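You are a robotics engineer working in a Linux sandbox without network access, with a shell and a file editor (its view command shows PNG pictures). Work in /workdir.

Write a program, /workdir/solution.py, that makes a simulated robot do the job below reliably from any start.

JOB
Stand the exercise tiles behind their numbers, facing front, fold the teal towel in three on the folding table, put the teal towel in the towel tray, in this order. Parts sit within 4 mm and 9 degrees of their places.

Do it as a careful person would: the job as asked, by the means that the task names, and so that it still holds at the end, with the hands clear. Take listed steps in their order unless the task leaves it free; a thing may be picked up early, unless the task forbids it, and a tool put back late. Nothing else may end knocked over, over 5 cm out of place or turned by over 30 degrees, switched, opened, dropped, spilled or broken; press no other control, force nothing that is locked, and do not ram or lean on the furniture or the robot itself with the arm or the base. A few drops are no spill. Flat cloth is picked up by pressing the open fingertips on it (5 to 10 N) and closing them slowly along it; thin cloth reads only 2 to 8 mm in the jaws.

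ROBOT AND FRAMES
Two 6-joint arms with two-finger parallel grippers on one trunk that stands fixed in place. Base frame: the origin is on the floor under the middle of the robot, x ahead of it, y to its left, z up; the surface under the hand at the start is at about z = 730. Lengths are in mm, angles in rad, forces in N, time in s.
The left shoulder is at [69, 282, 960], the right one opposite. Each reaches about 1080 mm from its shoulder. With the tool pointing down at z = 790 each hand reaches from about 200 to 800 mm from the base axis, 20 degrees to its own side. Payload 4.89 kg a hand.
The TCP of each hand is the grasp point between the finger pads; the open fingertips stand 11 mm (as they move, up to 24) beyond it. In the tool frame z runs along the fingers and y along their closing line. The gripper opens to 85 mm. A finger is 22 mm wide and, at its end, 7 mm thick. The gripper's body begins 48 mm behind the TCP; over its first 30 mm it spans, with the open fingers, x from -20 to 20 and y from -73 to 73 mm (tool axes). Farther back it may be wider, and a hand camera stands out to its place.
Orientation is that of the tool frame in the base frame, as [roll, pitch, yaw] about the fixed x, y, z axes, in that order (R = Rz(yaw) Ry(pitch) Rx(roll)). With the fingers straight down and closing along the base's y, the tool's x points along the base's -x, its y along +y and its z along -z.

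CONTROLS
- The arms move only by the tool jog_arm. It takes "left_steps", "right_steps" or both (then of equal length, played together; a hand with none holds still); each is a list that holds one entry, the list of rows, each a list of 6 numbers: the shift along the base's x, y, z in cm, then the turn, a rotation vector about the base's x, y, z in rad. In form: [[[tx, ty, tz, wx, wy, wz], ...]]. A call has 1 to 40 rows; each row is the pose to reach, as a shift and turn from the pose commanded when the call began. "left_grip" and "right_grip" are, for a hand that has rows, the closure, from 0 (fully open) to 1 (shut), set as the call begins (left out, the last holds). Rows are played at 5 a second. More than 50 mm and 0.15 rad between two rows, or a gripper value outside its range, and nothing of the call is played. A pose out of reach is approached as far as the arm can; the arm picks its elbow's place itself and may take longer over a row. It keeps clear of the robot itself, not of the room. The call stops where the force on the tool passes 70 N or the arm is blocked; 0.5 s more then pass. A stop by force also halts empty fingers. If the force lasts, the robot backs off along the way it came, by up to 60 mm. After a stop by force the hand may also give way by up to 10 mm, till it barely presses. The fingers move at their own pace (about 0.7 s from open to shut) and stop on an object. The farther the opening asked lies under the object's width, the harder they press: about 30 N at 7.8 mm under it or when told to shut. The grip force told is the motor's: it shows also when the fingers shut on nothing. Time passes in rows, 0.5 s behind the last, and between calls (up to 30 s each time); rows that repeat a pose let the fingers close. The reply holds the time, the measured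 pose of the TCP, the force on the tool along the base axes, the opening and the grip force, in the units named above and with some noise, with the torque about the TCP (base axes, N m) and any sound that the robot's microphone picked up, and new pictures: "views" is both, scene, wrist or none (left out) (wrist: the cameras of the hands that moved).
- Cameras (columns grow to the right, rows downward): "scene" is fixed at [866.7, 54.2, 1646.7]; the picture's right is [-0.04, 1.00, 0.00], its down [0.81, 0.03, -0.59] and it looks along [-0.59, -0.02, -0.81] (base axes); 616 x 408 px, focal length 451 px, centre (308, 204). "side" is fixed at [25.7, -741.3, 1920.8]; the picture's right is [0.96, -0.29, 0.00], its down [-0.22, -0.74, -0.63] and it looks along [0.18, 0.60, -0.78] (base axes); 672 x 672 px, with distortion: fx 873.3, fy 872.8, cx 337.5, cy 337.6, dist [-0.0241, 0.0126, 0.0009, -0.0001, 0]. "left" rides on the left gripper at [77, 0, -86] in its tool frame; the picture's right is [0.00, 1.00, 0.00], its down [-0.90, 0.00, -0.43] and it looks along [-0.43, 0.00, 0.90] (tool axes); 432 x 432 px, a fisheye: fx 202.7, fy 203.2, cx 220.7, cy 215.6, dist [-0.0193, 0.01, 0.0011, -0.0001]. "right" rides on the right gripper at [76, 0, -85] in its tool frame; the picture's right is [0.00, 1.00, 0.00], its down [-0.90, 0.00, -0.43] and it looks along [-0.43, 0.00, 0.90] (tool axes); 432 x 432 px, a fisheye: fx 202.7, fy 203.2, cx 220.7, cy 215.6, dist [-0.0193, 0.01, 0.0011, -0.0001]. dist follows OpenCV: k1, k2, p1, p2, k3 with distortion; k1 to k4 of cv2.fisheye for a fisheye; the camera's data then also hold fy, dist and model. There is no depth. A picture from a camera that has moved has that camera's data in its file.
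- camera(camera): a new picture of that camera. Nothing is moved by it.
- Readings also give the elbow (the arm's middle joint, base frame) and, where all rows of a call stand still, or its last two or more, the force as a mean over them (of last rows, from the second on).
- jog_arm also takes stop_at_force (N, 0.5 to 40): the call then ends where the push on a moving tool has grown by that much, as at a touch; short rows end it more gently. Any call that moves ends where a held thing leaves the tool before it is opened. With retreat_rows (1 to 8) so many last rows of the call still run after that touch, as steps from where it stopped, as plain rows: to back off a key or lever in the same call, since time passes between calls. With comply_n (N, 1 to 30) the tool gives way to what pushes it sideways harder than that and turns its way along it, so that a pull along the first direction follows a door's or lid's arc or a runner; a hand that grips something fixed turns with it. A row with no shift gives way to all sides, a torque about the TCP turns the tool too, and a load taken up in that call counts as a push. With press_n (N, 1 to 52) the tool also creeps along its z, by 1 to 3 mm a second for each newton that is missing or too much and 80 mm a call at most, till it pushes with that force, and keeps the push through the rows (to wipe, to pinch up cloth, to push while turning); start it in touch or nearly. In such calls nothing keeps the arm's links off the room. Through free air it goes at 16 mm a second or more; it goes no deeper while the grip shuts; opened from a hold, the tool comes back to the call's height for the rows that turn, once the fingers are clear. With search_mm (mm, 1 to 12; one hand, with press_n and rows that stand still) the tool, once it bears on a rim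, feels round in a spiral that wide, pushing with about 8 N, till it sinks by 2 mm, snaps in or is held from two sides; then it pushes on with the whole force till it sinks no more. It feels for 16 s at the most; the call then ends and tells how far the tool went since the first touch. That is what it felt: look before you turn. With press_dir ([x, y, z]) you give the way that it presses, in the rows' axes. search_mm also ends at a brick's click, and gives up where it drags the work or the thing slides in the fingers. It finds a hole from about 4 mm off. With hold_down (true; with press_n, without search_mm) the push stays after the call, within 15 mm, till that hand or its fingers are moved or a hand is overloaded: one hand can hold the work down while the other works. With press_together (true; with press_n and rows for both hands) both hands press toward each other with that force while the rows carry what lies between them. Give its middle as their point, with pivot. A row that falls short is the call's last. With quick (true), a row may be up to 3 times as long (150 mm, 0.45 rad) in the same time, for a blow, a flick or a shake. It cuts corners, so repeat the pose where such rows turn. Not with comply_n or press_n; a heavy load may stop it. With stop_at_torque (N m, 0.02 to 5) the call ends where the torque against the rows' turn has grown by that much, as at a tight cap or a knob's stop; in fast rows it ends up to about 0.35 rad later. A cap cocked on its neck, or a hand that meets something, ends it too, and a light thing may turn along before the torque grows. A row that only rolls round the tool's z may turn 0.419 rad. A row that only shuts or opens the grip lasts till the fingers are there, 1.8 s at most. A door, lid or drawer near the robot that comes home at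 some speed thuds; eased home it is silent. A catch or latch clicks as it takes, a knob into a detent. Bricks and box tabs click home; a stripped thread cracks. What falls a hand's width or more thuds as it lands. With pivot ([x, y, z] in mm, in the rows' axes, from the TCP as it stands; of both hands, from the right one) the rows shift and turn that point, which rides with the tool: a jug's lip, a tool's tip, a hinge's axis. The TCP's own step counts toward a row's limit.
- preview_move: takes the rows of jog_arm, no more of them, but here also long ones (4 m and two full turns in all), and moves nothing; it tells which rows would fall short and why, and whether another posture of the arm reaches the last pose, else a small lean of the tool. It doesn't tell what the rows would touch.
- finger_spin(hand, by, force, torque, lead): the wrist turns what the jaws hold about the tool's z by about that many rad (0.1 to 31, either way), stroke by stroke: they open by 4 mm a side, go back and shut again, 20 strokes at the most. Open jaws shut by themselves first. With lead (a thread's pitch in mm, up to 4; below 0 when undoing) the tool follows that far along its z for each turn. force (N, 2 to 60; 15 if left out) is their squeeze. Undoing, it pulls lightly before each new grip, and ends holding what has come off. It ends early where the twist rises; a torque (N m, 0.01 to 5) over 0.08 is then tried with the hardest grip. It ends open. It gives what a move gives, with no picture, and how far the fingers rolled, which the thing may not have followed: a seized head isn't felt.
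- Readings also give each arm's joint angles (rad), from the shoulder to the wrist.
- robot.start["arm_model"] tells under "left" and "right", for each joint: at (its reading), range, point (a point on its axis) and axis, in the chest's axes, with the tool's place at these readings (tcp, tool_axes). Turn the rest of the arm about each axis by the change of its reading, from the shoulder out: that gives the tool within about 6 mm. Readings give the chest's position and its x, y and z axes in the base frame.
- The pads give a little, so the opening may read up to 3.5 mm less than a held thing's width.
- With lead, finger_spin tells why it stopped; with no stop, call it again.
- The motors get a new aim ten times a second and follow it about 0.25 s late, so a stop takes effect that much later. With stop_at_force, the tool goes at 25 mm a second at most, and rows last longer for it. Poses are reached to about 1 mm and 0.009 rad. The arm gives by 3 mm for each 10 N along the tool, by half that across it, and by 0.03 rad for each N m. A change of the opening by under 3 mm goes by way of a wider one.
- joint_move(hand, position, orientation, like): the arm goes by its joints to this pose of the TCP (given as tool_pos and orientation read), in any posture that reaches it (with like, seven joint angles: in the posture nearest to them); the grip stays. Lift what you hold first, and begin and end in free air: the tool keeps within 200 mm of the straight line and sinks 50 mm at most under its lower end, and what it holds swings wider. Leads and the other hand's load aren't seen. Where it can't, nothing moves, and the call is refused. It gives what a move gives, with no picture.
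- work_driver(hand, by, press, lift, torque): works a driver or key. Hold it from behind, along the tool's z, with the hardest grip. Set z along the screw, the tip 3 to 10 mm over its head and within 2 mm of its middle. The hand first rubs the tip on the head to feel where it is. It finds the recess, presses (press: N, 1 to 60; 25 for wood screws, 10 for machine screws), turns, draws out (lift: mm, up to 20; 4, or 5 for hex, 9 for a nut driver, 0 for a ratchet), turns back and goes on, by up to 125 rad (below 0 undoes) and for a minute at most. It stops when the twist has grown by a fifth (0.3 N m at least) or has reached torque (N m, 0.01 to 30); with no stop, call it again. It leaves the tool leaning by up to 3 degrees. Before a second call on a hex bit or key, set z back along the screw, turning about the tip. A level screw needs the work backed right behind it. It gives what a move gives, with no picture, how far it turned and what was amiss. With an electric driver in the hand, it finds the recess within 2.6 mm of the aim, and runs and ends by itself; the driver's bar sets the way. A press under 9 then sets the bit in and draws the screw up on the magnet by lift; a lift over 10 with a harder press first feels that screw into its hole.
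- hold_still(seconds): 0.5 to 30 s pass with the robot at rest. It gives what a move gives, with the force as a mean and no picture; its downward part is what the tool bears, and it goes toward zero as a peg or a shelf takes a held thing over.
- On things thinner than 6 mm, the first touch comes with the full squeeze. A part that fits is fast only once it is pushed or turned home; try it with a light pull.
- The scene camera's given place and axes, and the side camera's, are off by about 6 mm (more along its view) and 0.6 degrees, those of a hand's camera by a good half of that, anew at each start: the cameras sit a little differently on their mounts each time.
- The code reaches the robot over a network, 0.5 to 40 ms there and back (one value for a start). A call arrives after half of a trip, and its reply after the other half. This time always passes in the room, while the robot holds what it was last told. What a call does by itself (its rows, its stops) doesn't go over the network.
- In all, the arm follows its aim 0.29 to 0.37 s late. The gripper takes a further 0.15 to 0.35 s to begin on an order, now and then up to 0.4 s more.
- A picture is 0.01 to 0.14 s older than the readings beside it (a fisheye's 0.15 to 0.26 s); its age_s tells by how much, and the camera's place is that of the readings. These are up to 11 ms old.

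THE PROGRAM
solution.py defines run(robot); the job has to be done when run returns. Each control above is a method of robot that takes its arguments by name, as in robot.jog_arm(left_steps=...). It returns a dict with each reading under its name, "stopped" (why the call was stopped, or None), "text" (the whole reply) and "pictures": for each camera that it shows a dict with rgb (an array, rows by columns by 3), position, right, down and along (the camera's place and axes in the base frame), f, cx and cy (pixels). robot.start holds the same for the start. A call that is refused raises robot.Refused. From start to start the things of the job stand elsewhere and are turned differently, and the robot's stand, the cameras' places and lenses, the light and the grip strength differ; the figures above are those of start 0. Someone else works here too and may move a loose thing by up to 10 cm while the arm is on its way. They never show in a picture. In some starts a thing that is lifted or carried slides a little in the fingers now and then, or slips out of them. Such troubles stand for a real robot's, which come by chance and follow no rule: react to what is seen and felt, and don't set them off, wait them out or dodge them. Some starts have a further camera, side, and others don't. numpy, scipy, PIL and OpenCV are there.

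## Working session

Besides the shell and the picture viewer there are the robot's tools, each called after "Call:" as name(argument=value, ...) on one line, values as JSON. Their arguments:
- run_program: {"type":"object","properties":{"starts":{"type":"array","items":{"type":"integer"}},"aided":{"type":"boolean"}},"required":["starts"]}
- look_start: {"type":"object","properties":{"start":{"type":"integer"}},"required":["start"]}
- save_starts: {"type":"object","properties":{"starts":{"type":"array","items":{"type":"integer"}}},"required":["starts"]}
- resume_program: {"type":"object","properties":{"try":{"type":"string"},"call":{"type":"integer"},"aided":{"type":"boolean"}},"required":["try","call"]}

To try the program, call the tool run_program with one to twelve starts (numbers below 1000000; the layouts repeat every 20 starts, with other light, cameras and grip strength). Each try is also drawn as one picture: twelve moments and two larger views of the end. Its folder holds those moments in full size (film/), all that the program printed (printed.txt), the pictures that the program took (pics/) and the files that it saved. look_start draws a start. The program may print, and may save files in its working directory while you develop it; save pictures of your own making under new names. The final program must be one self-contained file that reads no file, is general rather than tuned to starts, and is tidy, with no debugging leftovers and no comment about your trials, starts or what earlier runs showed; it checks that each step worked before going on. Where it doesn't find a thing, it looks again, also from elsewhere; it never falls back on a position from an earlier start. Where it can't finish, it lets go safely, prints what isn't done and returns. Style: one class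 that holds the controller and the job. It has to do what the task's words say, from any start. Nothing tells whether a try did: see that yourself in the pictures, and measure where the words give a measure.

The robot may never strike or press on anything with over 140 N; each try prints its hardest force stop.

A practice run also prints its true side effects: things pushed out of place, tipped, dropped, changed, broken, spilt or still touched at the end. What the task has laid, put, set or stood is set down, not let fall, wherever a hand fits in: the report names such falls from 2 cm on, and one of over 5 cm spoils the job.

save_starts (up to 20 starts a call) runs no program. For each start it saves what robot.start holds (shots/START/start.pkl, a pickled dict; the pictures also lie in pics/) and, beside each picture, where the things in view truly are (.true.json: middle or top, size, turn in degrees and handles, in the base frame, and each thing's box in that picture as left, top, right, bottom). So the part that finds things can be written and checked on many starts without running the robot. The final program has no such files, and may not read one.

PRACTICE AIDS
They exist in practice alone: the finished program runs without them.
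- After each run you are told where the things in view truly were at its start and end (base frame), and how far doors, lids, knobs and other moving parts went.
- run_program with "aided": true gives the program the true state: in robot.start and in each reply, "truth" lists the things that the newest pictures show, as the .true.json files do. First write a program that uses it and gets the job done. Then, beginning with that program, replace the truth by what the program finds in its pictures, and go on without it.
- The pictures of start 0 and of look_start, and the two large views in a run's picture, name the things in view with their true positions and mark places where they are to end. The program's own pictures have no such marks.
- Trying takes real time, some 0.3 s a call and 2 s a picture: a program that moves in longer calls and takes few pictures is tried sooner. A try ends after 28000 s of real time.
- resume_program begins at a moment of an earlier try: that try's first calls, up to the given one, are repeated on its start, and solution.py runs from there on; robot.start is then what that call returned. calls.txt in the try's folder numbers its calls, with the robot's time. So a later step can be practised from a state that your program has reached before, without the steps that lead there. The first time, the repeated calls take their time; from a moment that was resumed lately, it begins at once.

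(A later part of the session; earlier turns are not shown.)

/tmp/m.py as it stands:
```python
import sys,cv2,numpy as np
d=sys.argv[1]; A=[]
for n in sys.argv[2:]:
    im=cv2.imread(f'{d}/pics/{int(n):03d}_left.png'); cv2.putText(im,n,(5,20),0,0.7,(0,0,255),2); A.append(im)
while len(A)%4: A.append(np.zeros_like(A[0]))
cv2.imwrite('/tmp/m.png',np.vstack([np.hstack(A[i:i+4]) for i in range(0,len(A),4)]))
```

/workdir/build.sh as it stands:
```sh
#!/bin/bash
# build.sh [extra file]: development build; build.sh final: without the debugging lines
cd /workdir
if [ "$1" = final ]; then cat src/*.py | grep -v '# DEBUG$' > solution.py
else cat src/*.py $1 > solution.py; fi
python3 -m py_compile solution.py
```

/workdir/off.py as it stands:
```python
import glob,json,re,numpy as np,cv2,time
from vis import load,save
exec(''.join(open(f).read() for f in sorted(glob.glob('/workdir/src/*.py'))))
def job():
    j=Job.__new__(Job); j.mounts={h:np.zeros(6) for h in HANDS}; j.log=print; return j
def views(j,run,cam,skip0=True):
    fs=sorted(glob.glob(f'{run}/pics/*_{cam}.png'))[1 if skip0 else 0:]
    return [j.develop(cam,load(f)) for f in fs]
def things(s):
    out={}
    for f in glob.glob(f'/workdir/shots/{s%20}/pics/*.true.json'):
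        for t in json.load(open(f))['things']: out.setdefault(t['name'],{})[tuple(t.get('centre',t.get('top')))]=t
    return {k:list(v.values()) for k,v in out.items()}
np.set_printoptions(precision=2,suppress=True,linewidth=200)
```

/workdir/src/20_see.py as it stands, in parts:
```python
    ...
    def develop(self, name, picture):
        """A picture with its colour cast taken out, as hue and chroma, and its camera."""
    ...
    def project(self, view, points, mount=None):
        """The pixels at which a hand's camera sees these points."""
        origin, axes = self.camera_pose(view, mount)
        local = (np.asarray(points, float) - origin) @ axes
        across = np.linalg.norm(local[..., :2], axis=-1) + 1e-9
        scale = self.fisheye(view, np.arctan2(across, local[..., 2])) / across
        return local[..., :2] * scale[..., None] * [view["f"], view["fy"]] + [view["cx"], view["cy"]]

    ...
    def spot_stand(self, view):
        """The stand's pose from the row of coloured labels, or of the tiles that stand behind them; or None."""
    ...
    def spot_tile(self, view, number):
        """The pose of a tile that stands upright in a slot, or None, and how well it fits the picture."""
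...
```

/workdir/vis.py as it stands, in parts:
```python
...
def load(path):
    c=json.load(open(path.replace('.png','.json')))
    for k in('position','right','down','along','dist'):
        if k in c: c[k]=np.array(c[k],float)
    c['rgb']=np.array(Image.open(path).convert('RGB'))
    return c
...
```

Call:
run_program(starts=[8,9,10,12,13], aided=true)

```text
start 8: the program ran to its end; ended at 819 s after 409 calls; force stops 0; side effects: none; picture: runs/049_start8/film.png
truly, at the start (base frame, mm): exercise stand middle [566.0, 155.0, 743.0], turned -90.0 degrees; exercise tile middle [663.0, 107.0, 777.0], turned -94.0 degrees; exercise tile middle [655.0, 2.0, 777.0], turned -94.0 degrees; exercise tile middle [680.0, 319.0, 777.0], turned -94.0 degrees; exercise tile middle [659.0, 54.0, 777.0], turned -94.0 degrees; exercise tile middle [676.0, 266.0, 777.0], turned -94.0 degrees; exercise tile middle [667.0, 160.0, 777.0], turned -94.0 degrees; exercise tile middle [671.0, 213.0, 777.0], turned -94.0 degrees; teal towel middle [401.0, -201.0, 750.0], its own corners [[399.0, -227.0, 733.0], [468.0, -303.0, 737.0], [486.0, -81.0, 743.0], [222.0, -141.0, 733.0]], 33% lying open; folding table top [635.0, -345.0, 730.0], turned -90.0 degrees; towel tray top [395.0, 175.0, 735.0], turned -90.0 degrees; towel tray middle [395.0, 175.0, 745.0], turned -90.0 degrees; tile holder middle [663.0, 160.0, 743.0], turned -94.0 degrees; wash basket middle [884.0, -285.0, 772.0], turned -87.0 degrees; thumb nut middle [525.0, 455.0, 737.0], turned -90.0 degrees; thumb nut middle [579.0, 455.0, 737.0], turned -90.0 degrees
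truly, at the end (base frame, mm): exercise stand middle [566.0, 154.0, 743.0], turned -90.0 degrees; exercise tile middle [569.0, 313.0, 777.0], turned -90.0 degrees; exercise tile middle [570.0, 259.0, 777.0], turned -90.0 degrees; exercise tile middle [570.0, 206.0, 777.0], turned -90.0 degrees; exercise tile middle [569.0, 153.0, 777.0], turned -90.0 degrees; exercise tile middle [569.0, 101.0, 777.0], turned -90.0 degrees; exercise tile middle [570.0, 47.0, 777.0], turned -90.0 degrees; exercise tile middle [569.0, -6.0, 777.0], turned -90.0 degrees; teal towel middle [401.0, -201.0, 750.0], its own corners [[399.0, -227.0, 733.0], [468.0, -303.0, 737.0], [486.0, -81.0, 743.0], [222.0, -141.0, 733.0]], 33% lying open; folding table top [635.0, -345.0, 730.0], turned -90.0 degrees; towel tray top [395.0, 175.0, 735.0], turned -90.0 degrees; towel tray middle [395.0, 175.0, 745.0], turned -90.0 degrees; tile holder middle [662.0, 161.0, 743.0], turned -95.0 degrees; thumb nut middle [525.0, 455.0, 737.0], turned -90.0 degrees; thumb nut middle [579.0, 455.0, 737.0], turned -90.0 degrees; thumb nut middle [633.0, 455.0, 737.0], turned -90.0 degrees
2 carry in 202
4 carry in 169
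6 feel in 169
7 carry in 166
strays []

start 9: the program ran to its end; ended at 422 s after 237 calls; force stops 0; side effects: none; picture: runs/049_start9/film.png
truly, at the start (base frame, mm): exercise stand middle [512.0, 173.0, 743.0], turned -89.0 degrees; exercise tile middle [606.0, 220.0, 777.0], turned -94.0 degrees; exercise tile middle [598.0, 114.0, 777.0], turned -94.0 degrees; exercise tile middle [622.0, 432.0, 777.0], turned -94.0 degrees; exercise tile middle [602.0, 167.0, 777.0], turned -94.0 degrees; exercise tile middle [618.0, 379.0, 777.0], turned -94.0 degrees; exercise tile middle [610.0, 273.0, 777.0], turned -94.0 degrees; exercise tile middle [614.0, 326.0, 777.0], turned -94.0 degrees; teal towel middle [351.0, -101.0, 750.0], its own corners [[349.0, -127.0, 733.0], [418.0, -203.0, 737.0], [436.0, 19.0, 743.0], [172.0, -41.0, 733.0]], 33% lying open; folding table top [585.0, -245.0, 730.0], turned -90.0 degrees; towel tray top [345.0, 275.0, 735.0], turned -90.0 degrees; tile holder middle [606.0, 273.0, 743.0], turned -94.0 degrees; thumb nut middle [637.0, 555.0, 737.0], turned -90.0 degrees; press cap middle [688.0, 555.0, 738.0], turned -90.0 degrees; thumb nut middle [583.0, 555.0, 737.0], turned -90.0 degrees; press cap middle [736.0, 555.0, 738.0], turned -90.0 degrees
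truly, at the end (base frame, mm): exercise stand middle [512.0, 173.0, 743.0], turned -89.0 degrees; exercise tile middle [513.0, 332.0, 777.0], turned -89.0 degrees; exercise tile middle [515.0, 279.0, 777.0], turned -91.0 degrees; exercise tile middle [515.0, 226.0, 777.0], turned -90.0 degrees; exercise tile middle [515.0, 173.0, 777.0], turned -89.0 degrees; exercise tile middle [517.0, 120.0, 777.0], turned -89.0 degrees; exercise tile middle [517.0, 66.0, 777.0], turned -89.0 degrees; exercise tile middle [518.0, 14.0, 777.0], turned -90.0 degrees; teal towel middle [351.0, -101.0, 750.0], its own corners [[349.0, -127.0, 733.0], [418.0, -203.0, 737.0], [436.0, 19.0, 743.0], [172.0, -41.0, 733.0]], 33% lying open; folding table top [585.0, -245.0, 730.0], turned -90.0 degrees; towel tray top [345.0, 275.0, 735.0], turned -90.0 degrees; towel tray middle [345.0, 275.0, 745.0], turned -90.0 degrees; tile holder middle [606.0, 273.0, 743.0], turned -94.0 degrees; stopwatch middle [601.0, -630.0, 739.0], turned -82.0 degrees; folded grey shorts middle [371.0, -760.0, 754.0], turned -89.0 degrees; folded grey shorts middle [363.0, -763.0, 738.0], turned -91.0 degrees
1 carry in 38
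4 carry in 62
5 feel in 40
7 carry in 168
strays []

start 10: the program ran to its end; ended at 669 s after 334 calls; force stops 0; side effects: none; picture: runs/049_start10/film.png
truly, at the start (base frame, mm): exercise stand middle [528.0, -19.0, 743.0], turned -87.0 degrees; exercise tile middle [644.0, 59.0, 777.0], turned -93.0 degrees; exercise tile middle [639.0, -47.0, 777.0], turned -93.0 degrees; exercise tile middle [654.0, 271.0, 777.0], turned -93.0 degrees; exercise tile middle [641.0, 6.0, 777.0], turned -93.0 degrees; exercise tile middle [651.0, 218.0, 777.0], turned -93.0 degrees; exercise tile middle [646.0, 112.0, 777.0], turned -93.0 degrees; exercise tile middle [649.0, 165.0, 777.0], turned -93.0 degrees; teal towel middle [351.0, -251.0, 750.0], its own corners [[349.0, -277.0, 733.0], [418.0, -352.0, 737.0], [436.0, -131.0, 743.0], [172.0, -191.0, 733.0]], 33% lying open; folding table top [585.0, -395.0, 730.0], turned -90.0 degrees; towel tray top [345.0, 125.0, 735.0], turned -90.0 degrees; tile holder middle [642.0, 112.0, 743.0], turned -93.0 degrees; towel tray middle [345.0, 125.0, 745.0], turned -90.0 degrees; thumb nut middle [529.0, 405.0, 737.0], turned -90.0 degrees; thumb nut middle [583.0, 405.0, 737.0], turned -90.0 degrees; thumb nut middle [475.0, 405.0, 737.0], turned -90.0 degrees
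truly, at the end (base frame, mm): exercise stand middle [528.0, -19.0, 743.0], turned -87.0 degrees; exercise tile middle [522.0, 140.0, 777.0], turned -87.0 degrees; exercise tile middle [525.0, 88.0, 777.0], turned -87.0 degrees; exercise tile middle [528.0, 34.0, 777.0], turned -87.0 degrees; exercise tile middle [532.0, -18.0, 777.0], turned -87.0 degrees; exercise tile middle [535.0, -72.0, 777.0], turned -86.0 degrees; exercise tile middle [537.0, -126.0, 777.0], turned -87.0 degrees; exercise tile middle [540.0, -178.0, 777.0], turned -87.0 degrees; teal towel middle [351.0, -251.0, 750.0], its own corners [[349.0, -277.0, 733.0], [418.0, -352.0, 737.0], [436.0, -131.0, 743.0], [172.0, -191.0, 733.0]], 33% lying open; folding table top [585.0, -395.0, 730.0], turned -90.0 degrees; towel tray top [345.0, 125.0, 735.0], turned -90.0 degrees; towel tray middle [345.0, 125.0, 745.0], turned -90.0 degrees; tile holder middle [640.0, 113.0, 743.0], turned -92.0 degrees; stopwatch middle [601.0, -780.0, 739.0], turned -82.0 degrees
1 carry in 174
4 carry in 36
6 feel in 106
7 carry in 232
strays []

start 12: the program ran to its end; ended at 927 s after 445 calls; force stops 0; side effects: none; picture: runs/049_start12/film.png
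truly, at the start (base frame, mm): exercise stand middle [525.0, 190.0, 743.0], turned -84.0 degrees; exercise tile middle [629.0, 183.0, 777.0], turned -89.0 degrees; exercise tile middle [632.0, 77.0, 777.0], turned -89.0 degrees; exercise tile middle [624.0, 395.0, 777.0], turned -89.0 degrees; exercise tile middle [631.0, 130.0, 777.0], turned -89.0 degrees; exercise tile middle [626.0, 342.0, 777.0], turned -89.0 degrees; exercise tile middle [628.0, 236.0, 777.0], turned -89.0 degrees; exercise tile middle [627.0, 289.0, 777.0], turned -89.0 degrees; teal towel middle [351.0, -101.0, 750.0], its own corners [[349.0, -127.0, 733.0], [418.0, -203.0, 737.0], [436.0, 19.0, 743.0], [172.0, -41.0, 733.0]], 33% lying open; folding table top [585.0, -245.0, 730.0], turned -90.0 degrees; towel tray top [345.0, 275.0, 735.0], turned -90.0 degrees; press cap middle [688.0, 555.0, 738.0], turned -90.0 degrees; thumb nut middle [637.0, 555.0, 737.0], turned -90.0 degrees; press cap middle [736.0, 555.0, 738.0], turned -90.0 degrees; thumb nut middle [583.0, 555.0, 737.0], turned -90.0 degrees; tile holder middle [624.0, 236.0, 743.0], turned -89.0 degrees
truly, at the end (base frame, mm): exercise stand middle [525.0, 190.0, 743.0], turned -84.0 degrees; exercise tile middle [512.0, 349.0, 777.0], turned -84.0 degrees; exercise tile middle [518.0, 296.0, 777.0], turned -84.0 degrees; exercise tile middle [524.0, 243.0, 777.0], turned -84.0 degrees; exercise tile middle [529.0, 190.0, 777.0], turned -84.0 degrees; exercise tile middle [534.0, 139.0, 777.0], turned -84.0 degrees; exercise tile middle [540.0, 86.0, 777.0], turned -84.0 degrees; exercise tile middle [546.0, 32.0, 777.0], turned -84.0 degrees; teal towel middle [351.0, -101.0, 750.0], its own corners [[349.0, -127.0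, 733.0], [418.0, -203.0, 737.0], [436.0, 19.0, 743.0], [172.0, -41.0, 733.0]], 33% lying open; folding table top [585.0, -245.0, 730.0], turned -90.0 degrees; towel tray top [345.0, 275.0, 735.0], turned -90.0 degrees; tile holder middle [623.0, 236.0, 743.0], turned -89.0 degrees; towel tray middle [345.0, 275.0, 745.0], turned -90.0 degrees; stopwatch middle [601.0, -630.0, 739.0], turned -82.0 degrees; folded grey shorts middle [371.0, -760.0, 754.0], turned -89.0 degrees; folded grey shorts middle [363.0, -763.0, 738.0], turned -91.0 degrees
2 carry in 320
3 feel in 38
6 carry in 36
7 carry in 397
strays []

start 13: the program ran to its end; ended at 1042 s after 540 calls; force stops 0; side effects: none; picture: runs/049_start13/film.png
truly, at the start (base frame, mm): exercise stand middle [516.0, 255.0, 743.0], turned -90.0 degrees; exercise tile middle [594.0, 175.0, 777.0], turned -91.0 degrees; exercise tile middle [592.0, 69.0, 777.0], turned -91.0 degrees; exercise tile middle [598.0, 387.0, 777.0], turned -91.0 degrees; exercise tile middle [593.0, 122.0, 777.0], turned -91.0 degrees; exercise tile middle [597.0, 334.0, 777.0], turned -91.0 degrees; exercise tile middle [595.0, 228.0, 777.0], turned -91.0 degrees; exercise tile middle [596.0, 281.0, 777.0], turned -91.0 degrees; teal towel middle [351.0, -101.0, 750.0], its own corners [[349.0, -127.0, 733.0], [418.0, -203.0, 737.0], [436.0, 19.0, 743.0], [172.0, -41.0, 733.0]], 33% lying open; folding table top [585.0, -245.0, 730.0], turned -90.0 degrees; towel tray top [345.0, 275.0, 735.0], turned -90.0 degrees; thumb nut middle [475.0, 555.0, 737.0], turned -90.0 degrees; thumb nut middle [529.0, 555.0, 737.0], turned -90.0 degrees; tile holder middle [591.0, 228.0, 743.0], turned -91.0 degrees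; towel tray middle [345.0, 275.0, 745.0], turned -90.0 degrees; thumb nut middle [583.0, 555.0, 737.0], turned -90.0 degrees
truly, at the end (base frame, mm): exercise stand middle [516.0, 254.0, 743.0], turned -90.0 degrees; exercise tile middle [521.0, 413.0, 777.0], turned -90.0 degrees; exercise tile middle [556.0, -17.0, 752.0], turned 2.0 degrees; exercise tile middle [521.0, 308.0, 777.0], turned -90.0 degrees; exercise tile middle [519.0, 254.0, 777.0], turned -90.0 degrees; exercise tile middle [520.0, 201.0, 777.0], turned -90.0 degrees; exercise tile middle [520.0, 148.0, 777.0], turned -90.0 degrees; exercise tile middle [519.0, 95.0, 777.0], turned -90.0 degrees; teal towel middle [351.0, -101.0, 750.0], its own corners [[349.0, -127.0, 733.0], [418.0, -203.0, 737.0], [436.0, 19.0, 743.0], [172.0, -41.0, 733.0]], 33% lying open; folding table top [585.0, -245.0, 730.0], turned -90.0 degrees; towel tray top [345.0, 275.0, 735.0], turned -90.0 degrees; towel tray middle [345.0, 275.0, 745.0], turned -90.0 degrees; tile holder middle [588.0, 228.0, 743.0], turned -91.0 degrees; thumb nut middle [475.0, 555.0, 737.0], turned -90.0 degrees; thumb nut middle [529.0, 555.0, 737.0], turned -90.0 degrees; stopwatch middle [601.0, -630.0, 739.0], turned -82.0 degrees
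failed 2 Unseen('tile 2 is not to be seen')
3 carry in 410
4 carry in 172
5 carry in 190
strays [1]
```

```bash
cd /workdir && grep "INJECT\|   up\|turn up\|SLIPPED\|\] in \|check\|\] loose" runs/049_start13/log.txt | sed 's/front.*\]\] \[(/ [(/' | cut -c1-200 | head -70
```

```text
[15 24.3] check [-0.14 -1.27 -0.  ] 0.9 [-0.05  0.01 -1.91]
[27 46.4] in [-0.11 -0.49  0.49]
[33 54.1] check [ 0.21 -0.08 -0.  ] 0.9 [ 0.12  0.04 -0.11]
[41 69.6] INJECT feel 0.9211619980174149 4 5
[43 72.8] SLIPPED stopped: the held thing left the tool
[55 91.7] loose 2 [524.79 313.51 756.  ] [451.71 321.7  768.42] 0.195
[65 109.7] loose 2 [511.6  337.26 756.  ] [439.26 377.23 750.46] 0.22
[75 130.3] loose 2 [515.19 360.03 756.  ] [436.46 366.22 743.98] 0.21
[85 148.7] loose 2 [385.58 438.2  756.  ] [385.84 413.89 729.89] 0.075
[93 163.8] loose 2 [358.34 181.74 756.  ] [386.85 159.27 734.64] 0.0
[103 181.5] loose 2 [453.65 336.8  756.  ] [413.3  381.76 734.24] 0.0
[111 196.5] loose 2 [424.08 435.34 756.  ] [384.45 406.69 730.46] 0.06
[117 209.0] check [ 0.   -0.06 -0.  ] 0.9 [ 0.02 -0.07 -0.83]
[122 217.9] INJECT carry 0.06613685035821362 1 11
[124 221.1] SLIPPED stopped: the held thing left the tool
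[136 240.4] loose 3 [540.15 391.6  756.  ] [544.83 386.69 764.6 ] 0.67
[136 240.4]    up [-0.51 -0.01  0.86]  [([544.0, 386.0, 764.0], 29)]
[136 240.4] turn up left goal [ 1.    0.    0.   -0.    0.86 -0.51 -0.    0.51  0.86] tool [ 0.    0.02 -1.  ] [ 1.   -0.01  0.  ] 45.00000000000003 [544.83 386.46 776.96]
[155 287.4] loose 3 [550.95 -53.27 756.  ] [554.28 -54.32 735.76] 0.955
[155 287.4]    up [ 0.01 -1.    0.01]  [([555.0, -54.0, 734.0], 90)]
[156 293.4] turn up right goal [-1.  0. -0. -0. -1. -0. -0.  0.  1.] tool [-0.01  0.7  -0.71] [0.01 0.71 0.7 ] 45.00000000000002 [554.46 -69.47 743.03]
[174 332.5] loose 3 [ 498.53 -101.3   756.  ] [ 498.25 -104.34  736.31] 0.945
[174 332.5]    up [ 0.   -1.    0.01]  [([499.0, -104.0, 734.0], 90)]
[174 332.5] turn up left goal [ 1.    0.03  0.   -0.    0.   -1.   -0.03  1.    0.  ] tool [ 0.   -0.01 -1.  ] [-1. -0.  0.] 74.00000000000006 [ 498.25 -104.32  738.24]
[193 373.3] loose 3 [549.48 -33.74 756.  ] [552.44 -33.41 735.94] 0.955
[193 373.3]    up [ 0.   -1.   -0.01]  [([553.0, -33.0, 734.0], 90)]
[194 379.2] turn up right goal [-1.  0. -0. -0. -1. -0. -0.  0.  1.] tool [ 0.    0.72 -0.7 ] [-0.    0.7   0.72] 45.0 [552.39 -48.68 742.95]
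[215 432.0] loose 3 [560.36 -31.42 756.  ] [552.26 -32.14 767.23] 0.95
[215 432.0]    up [-0.    0.01  1.  ]  [([553.0, -32.0, 767.0], 0)]
[217 437.1] check [ 0.17 -0.37  0.  ] 0.9 [-0.03 -0.36 -0.25]
[236 472.0] in [ 3.71  0.99 14.79]
[249 490.9] in [ 3.77  0.51 14.11]
[260 506.4] in [ 4.19 -0.57 11.36]
[270 520.4] in [ 3.31  0.84 11.76]
[281 536.0] in [ 3.17  0.12 11.14]
[292 551.4] in [ 3.37  0.98 12.37]
[308 581.1] loose 3 [569.16 -34.54 756.  ] [554.01 -34.54 813.25] 0.72
[308 581.1]    up [0. 0. 1.]  [([555.0, -34.0, 812.0], 0)]
[310 584.7] check [-0.09 -0.37  0.  ] 0.9 [-0.05 -1.16  0.96]
[323 609.6] in [0.29 0.82 2.67]
[329 616.8] check [0.38 0.2  0.  ] 0.9 [0.23 0.03 0.12]
[334 625.4] INJECT carry 0.06539793971175606 1 13
[336 629.3] SLIPPED stopped: the held thing left the tool
[348 648.0] loose 4 [532.47 120.68 756.  ] [532.56 122.32 761.59] 0.915
[348 648.0]    up [-1.   -0.01  0.01]  [([533.0, 123.0, 760.0], 90)]
[348 648.0] turn up left goal [ 1.    0.    0.   -0.    0.01 -1.   -0.    1.    0.01] tool [ 0.   -0.01 -1.  ] [-1.   -0.01  0.  ] 45.0 [532.56 122.36 770.1 ]
[367 691.1] loose 4 [558.32 -34.86 756.  ] [553.94 -35.11 779.93] 0.905
[367 691.1]    up [-0.   -1.   -0.01]  [([555.0, -35.0, 779.0], 90)]
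[368 696.8] turn up right goal [-1.  0. -0. -0. -1. -0. -0.  0.  1.] tool [ 0.01  0.71 -0.7 ] [-0.01  0.7   0.71] 45.00000000000001 [553.81 -50.35 787.03]
[388 748.5] loose 4 [576.26 -32.18 756.  ] [555.08 -32.59 813.2 ] 0.655
[388 748.5]    up [ 0.   -0.01  1.  ]  [([555.0, -33.0, 812.0], 0)]
[390 754.2] check [-0.75 -0.05  0.  ] 0.9 [-0.61 -0.01 -0.96]
[405 781.8] in [ 0.93 -0.32  2.44]
[411 789.2] check [ 0.32 -0.15 -0.  ] 0.9 [ 0.21 -0.04 -0.2 ]
[415 796.9] INJECT carry 0.006456160606298322 0 13
[417 800.6] SLIPPED stopped: the held thing left the tool
[429 820.2] loose 5 [578.34 272.46 756.  ] [568.31 275.33 779.02] 0.735
[429 820.2]    up [-0.02 -1.    0.01]  [([569.0, 276.0, 778.0], 90)]
[429 820.2] turn up left goal [-0.01  1.    0.   -0.   -0.   -1.   -1.   -0.01  0.  ] tool [-0.   -0.01 -1.  ] [-1.    0.02  0.  ] 74.00000000000003 [568.32 275.5  799.45]
[447 858.4] loose 5 [561.62 -29.22 756.  ] [552.51 -31.33 798.59] 0.88
[447 858.4]    up [ 0. -1. -0.]  [([553.0, -31.0, 797.0], 90)]
[448 864.1] turn up right goal [-0. -1. -0.  1. -0. -0. -0. -0.  1.] tool [-0.    0.71 -0.71] [0.   0.71 0.71] 7.999999999999999 [552.63 -66.77 826.  ]
[468 913.6] loose 5 [569.28 -33.25 756.  ] [553.39 -34.28 813.58] 0.685
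[468 913.6]    up [-0.  0.  1.]  [([554.0, -34.0, 812.0], 0)]
[470 921.5] check [ 0.19  1.06 -0.  ] 0.9 [ 0.22 -3.17 -6.08]
[480 937.6] loose 5 [570.03 -34.26 756.  ] [553.33 -34.29 813.36] 0.69
[480 937.6]    up [-0.  0.  1.]  [([554.0, -34.0, 812.0], 0)]
[482 945.1] check [ 0.42  1.45 -0.01] 0.9 [ 0.48  0.03 -2.25]
[495 971.4] in [ 0.02 -0.11  2.15]
[501 978.5] check [ 0.08 -0.21 -0.  ] 0.9 [ 0.08 -0.04 -0.2 ]
```

```bash
cd /workdir && grep "INJECT\|   up\|turn up\|SLIPPED\|\] in \|check\|\] loose" runs/049_start12/log.txt | sed 's/front.*\]\] \[(/ [(/' | cut -c1-200 | head -80
```

```text
[15 24.1] check [-0.12 -0.61 -0.  ] 0.9 [-0.05  0.06 -1.61]
[28 46.4] in [-0.03 -0.17  0.68]
[34 53.6] check [0.36 0.21 0.  ] 0.875 [ 0.24 -0.04  0.34]
[39 64.3] INJECT carry 0.635150564561891 11 17
[41 67.3] SLIPPED stopped: the held thing left the tool
[53 86.0] loose 2 [550.62 285.01 756.  ] [557.59 286.85 750.61] 0.7864583333333334
[53 86.0]    up [ 0.85  0.07 -0.53]  [([559.0, 286.0, 752.0], 61)]
[53 86.0] turn up left goal [-1.   -0.   -0.   -0.    0.53 -0.85  0.   -0.85 -0.53] tool [-0.  0. -1.] [-1.   -0.08  0.  ] 45.00000000000001 [557.59 286.83 759.83]
[58 106.3] SLIPPED stopped in row 28 (left hand): the held thing left the tool; the commanded pose is now the measured one
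[70 124.8] loose 2 [569.3  -90.24 756.  ] [571.81 -91.54 735.04] 0.96
[70 124.8]    up [-0.24  0.97 -0.01]  [([572.0, -92.0, 734.0], 90)]
[70 124.8] turn up left goal [ 1.   -0.02 -0.    0.    0.   -1.    0.02  1.    0.  ] tool [ 0.   -0.01 -1.  ] [ 0.97  0.24 -0.  ] 74.00000000000003 [571.8  -91.53 736.97]
[76 147.1] SLIPPED stopped in row 10 (left hand): the held thing left the tool; the commanded pose is now the measured one
[88 167.2] loose 2 [569.22 -92.65 756.  ] [572.66 -94.13 734.93] 0.98
[88 167.2]    up [ 0.25 -0.97 -0.01]  [([573.0, -95.0, 734.0], 90)]
[89 173.4] turn up right goal [-1.  0. -0. -0. -1. -0. -0.  0.  1.] tool [-0.18  0.7  -0.7 ] [-0.18  0.67  0.72] 45.000000000000014 [ 576.49 -108.94  741.9 ]
[110 224.0] loose 2 [ 590.53 -114.07  756.  ] [ 593.5  -116.28  735.13] 0.97
[110 224.0]    up [-0.    1.    0.01]  [([594.0, -117.0, 734.0], 90)]
[110 224.0] turn up left goal [-1.   -0.04  0.    0.   -0.   -1.    0.04 -1.    0.  ] tool [-0.    0.01 -1.  ] [-1. -0.  0.] 74.00000000000001 [ 593.5  -116.29  737.07]
[129 271.1] loose 2 [588.21 -80.47 756.  ] [592.51 -80.15 735.19] 0.965
[129 271.1]    up [ 0.   -1.    0.01]  [([593.0, -81.0, 734.0], 90)]
[130 276.9] turn up right goal [ 1. -0. -0.  0.  1. -0.  0. -0.  1.] tool [ 0.    0.7  -0.72] [-0.01  0.72  0.7 ] 44.99999999999999 [592.53 -95.24 742.59]
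[151 328.7] loose 2 [601.33 -80.08 756.  ] [592.58 -79.74 766.41] 0.935
[151 328.7]    up [ 0.01 -0.01  1.  ]  [([593.0, -80.0, 767.0], 0)]
[153 338.7] check [ 1.39 -0.36 -0.02] 0.9 [-0.14 -0.39 -1.92]
[165 365.6] in [-1.47  0.19 -0.21]
[171 373.2] check [ 0.37 -0.39 -0.  ] 0.9 [ 0.24 -0.01 -1.33]
[178 385.5] INJECT feel 0.19492137474623217 1 5
[180 388.6] SLIPPED stopped: the held thing left the tool
[192 407.2] loose 3 [535.1  243.98 756.  ] [523.91 243.99 776.76] 0.655
[192 407.2]    up [-0.02  0.    1.  ]  [([524.0, 243.0, 777.0], 0)]
[196 412.9] check [0.04 0.25 0.  ] 0.425 [ 0.02 -0.02  0.21]
[206 428.6] loose 4 [640.22 133.41 756.  ] [629.46 130.21 775.79] 0.735
[206 428.6]    up [0.01 0.   1.  ]  [([630.0, 130.0, 777.0], 0)]
[208 431.9] check [-0.13  0.2   0.  ] 0.9 [-0.11  0.55 -0.52]
[221 454.6] in [ 0.46  0.17 -0.47]
[227 462.0] check [ 0.06 -0.51 -0.  ] 0.9 [ 0.   -0.07 -0.84]
[241 485.8] in [0.76 0.07 0.93]
[247 493.2] check [-0.05  0.21  0.  ] 0.9 [-0.03 -0.02  0.41]
[252 503.4] INJECT carry 0.7336016328656144 10 14
[254 506.5] SLIPPED stopped: the held thing left the tool
[266 524.9] loose 6 [547.82  88.07 756.  ] [539.91  86.64 776.29] 0.755
[266 524.9]    up [-0.02 -0.    1.  ]  [([540.0, 86.0, 777.0], 0)]
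[270 531.0] check [ 0.11 -0.67 -0.  ] 0.9 [ 0.07  0.06 -1.1 ]
[275 539.5] INJECT carry 0.08138395702877538 1 18
[277 547.0] SLIPPED stopped: the held thing left the tool
[289 566.0] loose 7 [555.75 339.59 756.  ] [553.87 336.15 752.76] 0.77
[289 566.0]    up [-0.12  0.99  0.  ]  [([554.0, 336.0, 752.0], 90)]
[289 566.0] turn up left goal [ 0.01 -1.    0.    0.    0.   -1.    1.    0.01  0.  ] tool [-0.  0. -1.] [-0.99 -0.12  0.  ] 74.00000000000004 [553.88 336.06 773.19]
[307 611.4] loose 7 [593.92 -78.94 756.  ] [592.13 -81.92 751.74] 0.905
[307 611.4]    up [-0.   -1.    0.01]  [([593.0, -82.0, 752.0], 90)]
[308 617.0] turn up right goal [ 0.  1. -0. -1.  0. -0.  0.  0.  1.] tool [-0.02  0.7  -0.71] [0.03 0.71 0.7 ] 8.000000000000005 [ 593.06 -117.16  779.39]
[326 656.8] loose 7 [593.33 -86.75 756.  ] [591.24 -87.97 752.17] 0.935
[326 656.8]    up [ 0.04 -1.    0.01]  [([592.0, -89.0, 752.0], 90)]
[327 662.6] turn up right goal [ 0.  1. -0. -1.  0. -0.  0.  0.  1.] tool [-0.04  0.7  -0.72] [-0.01  0.72  0.7 ] 8.000000000000002 [ 593.28 -122.98  780.06]
[347 712.7] loose 7 [596.27 -80.56 756.  ] [592.06 -80.37 766.59] 0.935
[347 712.7]    up [0.01 0.   1.  ]  [([593.0, -81.0, 767.0], 0)]
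[349 716.2] check [ 0.24 -0.41 -0.  ] 0.9 [ 0.15  0.1  -0.68]
[353 725.5] SLIPPED stopped in row 12 (left hand): the held thing left the tool; the commanded pose is now the measured one
[365 743.6] loose 7 [617.86 -71.45 756.  ] [630.71 -76.82 733.87] 0.86
[365 743.6]    up [ 1.   -0.    0.01]  [([631.0, -77.0, 734.0], 90)]
[365 743.6] turn up left goal [-1.    0.   -0.   -0.   -0.01 -1.   -0.   -1.    0.01] tool [ 0.    0.02 -1.  ] [-1.  0.  0.] 44.99999999999998 [630.71 -77.   742.38]
[384 786.3] loose 7 [589.65 -82.54 756.  ] [593.38 -82.44 734.01] 0.945
[384 786.3]    up [-0.01 -1.    0.  ]  [([594.0, -83.0, 734.0], 90)]
[385 792.3] turn up right goal [ 1. -0. -0.  0.  1. -0.  0. -0.  1.] tool [ 0.02  0.71 -0.71] [-0.01  0.71  0.71] 45.0 [593.13 -97.62 741.22]
[406 843.6] loose 7 [599.36 -81.1  756.  ] [591.21 -81.26 766.41] 0.915
[406 843.6]    up [-0.    0.01  1.  ]  [([592.0, -81.0, 767.0], 0)]
[408 853.1] check [-1.22 -0.3  -0.  ] 0.75 [ 0.02 -0.36 -0.94]
[412 861.6] SLIPPED stopped in row 8 (left hand): the held thing left the tool; the commanded pose is now the measured one
[424 882.0] loose 7 [599.84 -80.98 756.  ] [591.24 -79.83 766.4 ] 0.965
[424 882.0]    up [0.   0.01 1.  ]  [([592.0, -80.0, 767.0], 0)]
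[426 891.5] check [ 0.77 -0.7   0.  ] 0.9 [-0.03 -0.72 -1.7 ]
[439 918.7] in [ 0.83 -0.21  1.35]
```

```bash
cd /workdir && ls runs/049_start13/pics | grep left.png | cut -c1-3 | sed -n '10,24p' | tr '\n' ' '; grep -n "  look" runs/049_start13/log.txt | sed -n '10,16p' | cut -c1-80; python3 /tmp/m.py runs/049_start13 $(ls runs/049_start13/pics | grep left.png | cut -c1-3 | sed -n '12,19p'); cat t43.py
```

```text
038 041 050 059 061 064 066 069 072 074 077 079 082 085 087 43:[33 54.1]   look left
51:[40 67.8]   look left
62:[47 79.8]   look left
64:[49 82.1]   look left
66:[51 84.9]   look left
68:[53 88.8]   look left
70:[55 91.7]   look left
from t42 import *
FIX={'0/2':[524,200,786],'11/2':[588,-13,749],'15/7':[577,349,752],'7/6':[671,200,767]}
rows=[]
for c in cases('045'):
    j.mounts['left']=c['mount']; j.stand=c['stand']; n=c['n']; T=np.array(FIX.get(c['name'],c['truth']['centre']),float)
    V=[j.develop('left',v) for v in c['views']]
    t=time.time(); pose,share=j.spot_loose(V,n,T+[7,-9,0])
    print(c['name'],round(share,2),pose[0]-T,round(np.degrees(np.arccos(abs(pose[1][2,2])))),c['truth']['tilt'],round(time.time()-t,1),np.array([f[1] for f in j.found]))
    p=j.way_round(V,n,pose,j.stand[1]); print("      up",p[1][:,2],"front",-p[1][:,1],j.ev)
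    r=np.hstack([draw(v,n,pose,T) for v in V[1:]]); cv2.putText(r,c['name'],(3,15),0,.5,(255,0,0),2); rows.append(r)
cv2.imwrite('/tmp/d.png',np.vstack([np.hstack(rows[i:i+2]) for i in range(0,len(rows)-1,2)])[...,::-1])
```

View /tmp/m.png

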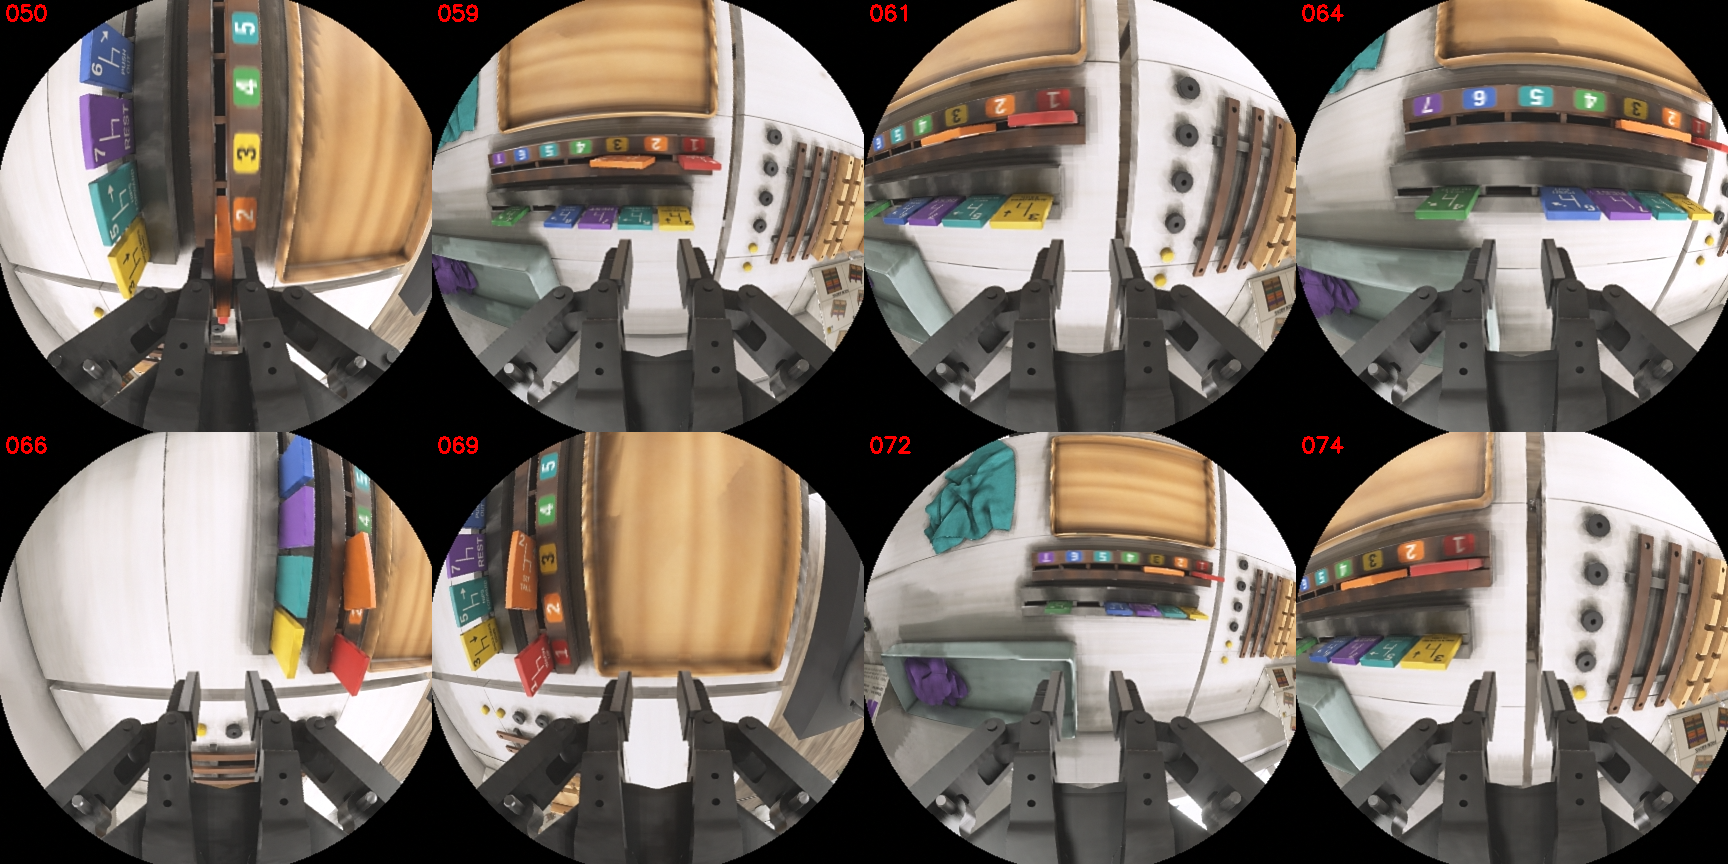

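```bash
cd /workdir && cat t42.py; cat devlib.py | head -50; sed -n 1,60p src/40*
```

```text
from off import *
import pickle,sys
from scipy.ndimage import label as cc
j=job()
def cases(run):
    for f in sorted(glob.glob(f'runs/{run}_start*/drops.pkl')):
        for c in pickle.load(open(f,'rb')):
            c['name']=f.split('/')[1][9:]+'/'+str(c['n']+1); yield c
def carve(views,n,near):
    grid=np.stack(np.meshgrid(np.arange(-60,61,2.),np.arange(-60,61,2.),np.arange(1,104,2.),indexing='ij'),-1)+[near[0],near[1],TABLE_Z]
    votes=sum(j.sample(cv2.fillPoly(np.zeros(v['hue'].shape),j.painted(v,n),1.),j.project(v,grid)) for v in views)
    return grid,votes
def draw(v,n,pose,near):
    c=j.project(v,near); im=cv2.resize(v['rgb'],None,fx=2,fy=2,interpolation=cv2.INTER_CUBIC)
    if pose is not None:
        for _,p,o in j.tile_outline(n)((j.camera_pose(v)[0]-pose[0])@pose[1]):
            for q in j.project(v,pose[0]+p@pose[1].T): cv2.circle(im,tuple(((q+.25)*2).round().astype(int).tolist()),1,(0,0,0) if n in(1,2) else (255,255,0),-1)
    return cv2.getRectSubPix(im,(190,190),tuple(map(float,c*2)))
if __name__=='__main__':
    rows=[]
    for c in cases('045'):
        j.mounts['left']=c['mount']; j.stand=c['stand']; n=c['n']; T=np.array(c['truth']['centre'])
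        V=[j.develop('left',v) for v in c['views']]
        t=time.time(); grid,votes=carve(V,n,T+[7,-9,0]); res=[]
        for need in (4.5,3.5):
            lab,k=cc(votes>need)
            if not k: continue
            P=grid[lab==np.bincount(lab.ravel())[1:].argmax()+1]
            if len(P)<100: continue
            w,ax=np.linalg.eigh(np.cov(P.T)); axes=np.stack([ax[:,1],np.cross(ax[:,2],ax[:,1]),ax[:,2]],1)
            pose,share=j.fit(V,j.tile_outline(n),(P.mean(0),axes),[8,8,8,.2,.2,.2],reaches=(10,6,3,2))
            res.append((share,pose,len(P),np.sqrt(w*12)))
        if not res: print(c['name'],'none'); pose=None
        else:
            share,pose,m,w=max(res,key=lambda r:r[0])
            print(c['name'],[(round(r[0],2),r[2]) for r in res],w,pose[0]-T,round(np.degrees(np.arccos(abs(pose[1][2,2])))),c['truth']['tilt'],round(time.time()-t,1))
        r=np.hstack([draw(v,n,pose,T) for v in V[1:]]); cv2.putText(r,c['name'],(3,15),0,.5,(255,0,0),2); rows.append(r)
    cv2.imwrite('/tmp/d.png',np.vstack([np.hstack(rows[i:i+2]) for i in range(0,len(rows)-1,2)])[...,::-1])
import numpy as np, pickle, time
from scipy.spatial.transform import Rotation as Rot
DOWN=np.array([[-1,0,0],[0,1,0],[0,0,-1.]])
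def Rz(a): return Rot.from_euler('z',a,degrees=True).as_matrix()
def Ry(a): return Rot.from_euler('y',a,degrees=True).as_matrix()
def Rx(a): return Rot.from_euler('x',a,degrees=True).as_matrix()
class Dev:
    def __init__(s,robot):
        s.r=robot; s.last=robot.start; s.n=0
    def pos(s,h): return np.array(s.last[h+'_tool_pos'],float)
    def rot(s,h): return Rot.from_euler('xyz',s.last[h+'_orientation']).as_matrix()
    def call(s,name='jog_arm',**k):
        r=getattr(s.r,name)(**k); s.n+=1
        if 'left_tool_pos' in r:
            s.last=r
            hs=[h for h in('left','right') if h+'_steps' in k] or ['left','right']
            print(s.n,'t',r['time'],*[f"| {h[0]} {r[h+'_tool_pos']} F{r.get(h+'_mean force',r[h+'_force'])} w{r[h+'_grip_width']} g{r[h+'_grasp_force']}" for h in hs],(r["stopped"] or "")[:110],
              [l for l in r["text"].split("\n") if not l.startswith(("left","right","chest","time","stopped in row"))] or '')
        return r
    def path(s,paths,step=40,hold=2,**k):
        """paths: {hand:[(p,R),...]} same number of waypoints"""
        hs=list(paths); rows={h:[] for h in hs}
        cur={h:(s.pos(h),s.rot(h)) for h in hs}
        for i in range(len(paths[hs[0]])):
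            tg={}
            for h in hs:
                p,R=paths[h][i]; tg[h]=(np.array(p,float),cur[h][1] if R is None else R)
            n=max(int(max(1,np.ceil(np.linalg.norm(tg[h][0]-cur[h][0])/step),np.ceil(Rot.from_matrix(tg[h][1]@cur[h][1].T).magnitude()/.13))) for h in hs)
            for h in hs:
                w=Rot.from_matrix(tg[h][1]@cur[h][1].T).as_rotvec()
                for j in range(1,n+1):
                    rows[h].append((cur[h][0]+(tg[h][0]-cur[h][0])*j/n,Rot.from_rotvec(w*j/n).as_matrix()@cur[h][1]))
            cur=tg
        for h in hs: rows[h]+=[rows[h][-1]]*hold
        N=len(rows[hs[0]]); views=k.pop('views',None)
        base={h:(s.pos(h),s.rot(h)) for h in hs}
        for a in range(0,N,40):
            kk=dict(k)
            for h in hs:
                kk[h+'_steps']=[[[float(v) for v in np.r_[(p-base[h][0])/10,Rot.from_matrix(R@base[h][1].T).as_rotvec()]] for p,R in rows[h][a:a+40]]]
                base[h]=rows[h][min(a+39,N-1)]
            if views and a+40>=N: kk['views']=views
            r=s.call(**kk)
            if r['stopped']: break
        return r
    def go(s,h,p,R=None,grip=None,**k):
        if grip is not None: k[h+'_grip']=grip
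        return s.path({h:[(p,R)]},**k)
    def still(s,h,n=3,grip=None,**k):
        for hh in ([h] if isinstance(h,str) else h):
    # ------------------------------------------------------------------ towel and tray in pictures

    def chart(self, view, image, z):
        """An image laid out on the map of the table at height z; nan where the view shows nothing."""
        cells = np.stack(np.indices(MAP_SHAPE), -1) * MAP_CELL + MAP_ORIGIN
        pixels = self.project(view, np.concatenate([cells, np.full((*MAP_SHAPE, 1), z)], -1))
        shown = np.linalg.norm(pixels - [view["cx"], view["cy"]], axis=-1) < 208
        return np.where(shown & (pixels[..., 1] < view["cy"] + 20), self.sample(image, pixels), np.nan)

    def outlines(self, chart, least):
        """Outlines of where a chart is above this level, largest first."""
        mask = (cv2.GaussianBlur(np.nan_to_num(chart), (0, 0), 0.8) > least).astype(np.uint8)
        mask = cv2.morphologyEx(mask, cv2.MORPH_OPEN, np.ones((3, 3)))
        self.mask = mask  # DEBUG
        contours = cv2.findContours(mask, cv2.RETR_EXTERNAL, cv2.CHAIN_APPROX_NONE)[0]
        return [contour[:, 0, ::-1] * MAP_CELL + MAP_ORIGIN
                for contour in sorted(contours, key=cv2.contourArea, reverse=True)]

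    @staticmethod
    def area(outline):
        return cv2.contourArea(outline.astype(np.float32))

    @classmethod
    def box(cls, outline):
        """Middle, unit vector most nearly ahead, and size along and across it, of the tightest box."""
        middle, size, angle = cv2.minAreaRect(outline.astype(np.float32))
        quarters = round(angle / 90)
        ahead = cls.turn(UP, angle - 90 * quarters)[:2, 0]
        return np.array(middle), ahead, np.array(size[::-1] if quarters % 2 else size)

    @staticmethod
    def corners(outline):
        """The outline's pointed places, each with its edges, its place along the outline and a rating."""
        closed = np.vstack([gaussian_filter1d(outline, 1.5, axis=0, mode="wrap")] * 2)[:len(outline) + 1]
        run = np.r_[0, np.cumsum(np.linalg.norm(np.diff(closed, axis=0), axis=1))]
        rim = np.stack([np.interp(np.arange(0, run[-1], 2.0), run, closed[:, k]) for k in (0, 1)], 1)
        before, after = np.roll(rim, 12, 0) - rim, np.roll(rim, -12, 0) - rim
        sense = np.sign(cv2.contourArea(rim.astype(np.float32), oriented=True))
        angle = np.arctan2(sense * (after[:, 0] * before[:, 1] - after[:, 1] * before[:, 0]),
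                           np.sum(after * before, 1)) % (2 * np.pi)
        found = []
        for at in np.flatnonzero((angle == minimum_filter1d(angle, 21, mode="wrap")) & (angle < np.radians(135))):
            edges, anchors, bend = [], [], 0.0
            for way in (-1, 1):
                points = rim[(at + way * np.arange(4, 31)) % len(rim)]
                anchor = points[:16].mean(0)
                edge = np.linalg.svd(points[:16] - anchor)[2][0]
                edges.append(edge * np.sign(edge @ (points[15] - points[0])))
                anchors.append(anchor)
                bend += np.sqrt(np.mean(((points - anchor) @ [edge[1], -edge[0]]) ** 2))
            meet = np.linalg.lstsq(np.transpose(edges), anchors[1] - anchors[0], rcond=None)[0][0]
            tip = anchors[0] + edges[0] * meet
            tip = rim[at] + (tip - rim[at]) * min(4.5 / (np.linalg.norm(tip - rim[at]) + 1e-9), 1)
            opening = np.degrees(np.arccos(np.clip(edges[0] @ edges[1], -1, 1)))
            found.append(dict(tip=tip, edges=edges, rim=rim, at=at,
                              flaw=max((opening - 90) / 8, (90 - opening) / 20) + bend / 5))
        return found

    @staticmethod
    def hem(corner, other):
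```

```bash
cd /workdir && cat off.py; cat > t44.py <<'E'
from off import *
import re
j=job()
# orange tile against wood, in the calibration view from above the stand of many runs
for d in sorted(glob.glob('runs/04[349]_start*')):
    fs=sorted(glob.glob(d+'/pics/*_left.png'))
    v=j.develop('left',load(fs[4][:-4]))
    v2=j.develop('left',load(fs[3][:-4]))
    j.mounts['left']=np.zeros(6); st=j.spot_stand(v); 
    if st is None: print(d,'none'); continue
    j.stand=st; p,sh=j.spot_tile(v2,1)
    if p is None: print(d,'no tile'); continue
    face=p[0]+np.array([(x,-4,z) for x in range(-18,19,2) for z in range(-10,32,2)])@p[1].T
    wood=st[0]*[1,1,0]+np.array([(x,y,735) for x in range(-200,-70,4) for y in range(-60,60,4)])
    out=[]
    for vv,P in((v2,face),(v,wood)):
        px=j.project(vv,P).round().astype(int).clip(0,431); 
        h,s,val=(vv[k][px[:,1],px[:,0]] for k in('hue','saturation','value')); m=(h>10)&(h<50)&(s>0.25)
        out.append(f"h {np.percentile(h[m],[10,50,90]).round()} s {np.percentile(s[m],[10,50,90]).round(2)} v {np.median(val[m]):.2f}" if m.sum()>20 else '-')
    print(d[5:].ljust(14),' | '.join(out))
E
./build.sh empty.py; python3 t44.py
```

```text
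import glob,json,re,numpy as np,cv2,time
from vis import load,save
exec(''.join(open(f).read() for f in sorted(glob.glob('/workdir/src/*.py'))))
def job():
    j=Job.__new__(Job); j.mounts={h:np.zeros(6) for h in HANDS}; j.log=print; return j
def views(j,run,cam,skip0=True):
    fs=sorted(glob.glob(f'{run}/pics/*_{cam}.png'))[1 if skip0 else 0:]
    return [j.develop(cam,load(f)) for f in fs]
def things(s):
    out={}
    for f in glob.glob(f'/workdir/shots/{s%20}/pics/*.true.json'):
        for t in json.load(open(f))['things']: out.setdefault(t['name'],{})[tuple(t.get('centre',t.get('top')))]=t
    return {k:list(v.values()) for k,v in out.items()}
np.set_printoptions(precision=2,suppress=True,linewidth=200)Traceback (most recent call last):
  File "/workdir/t44.py", line 7, in <module>
    v=j.develop('left',load(fs[4][:-4]))
                       ~~~~^^^^^^^^^^^^
  File "/workdir/vis.py", line 4, in load
    c=json.load(open(path.replace('.png','.json')))
                ~~~~^^^^^^^^^^^^^^^^^^^^^^^^^^^^^^
FileNotFoundError: [Errno 2] No such file or directory: 'runs/043_start1001/pics/011_left'
```

```bash
cd /workdir && sed -i 's/load(fs\[4\]\[:-4\])/load(fs[4])/; s/load(fs\[3\]\[:-4\])/load(fs[3])/' t44.py && python3 t44.py
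```

```text
Traceback (most recent call last):
  File "/workdir/t44.py", line 11, in <module>
    j.stand=st; p,sh=j.spot_tile(v2,1)
                     ~~~~~~~~~~~^^^^^^
  File "<string>", line 519, in spot_tile
AttributeError: 'Job' object has no attribute 'tiles'. Did you mean: 'bites'?
```

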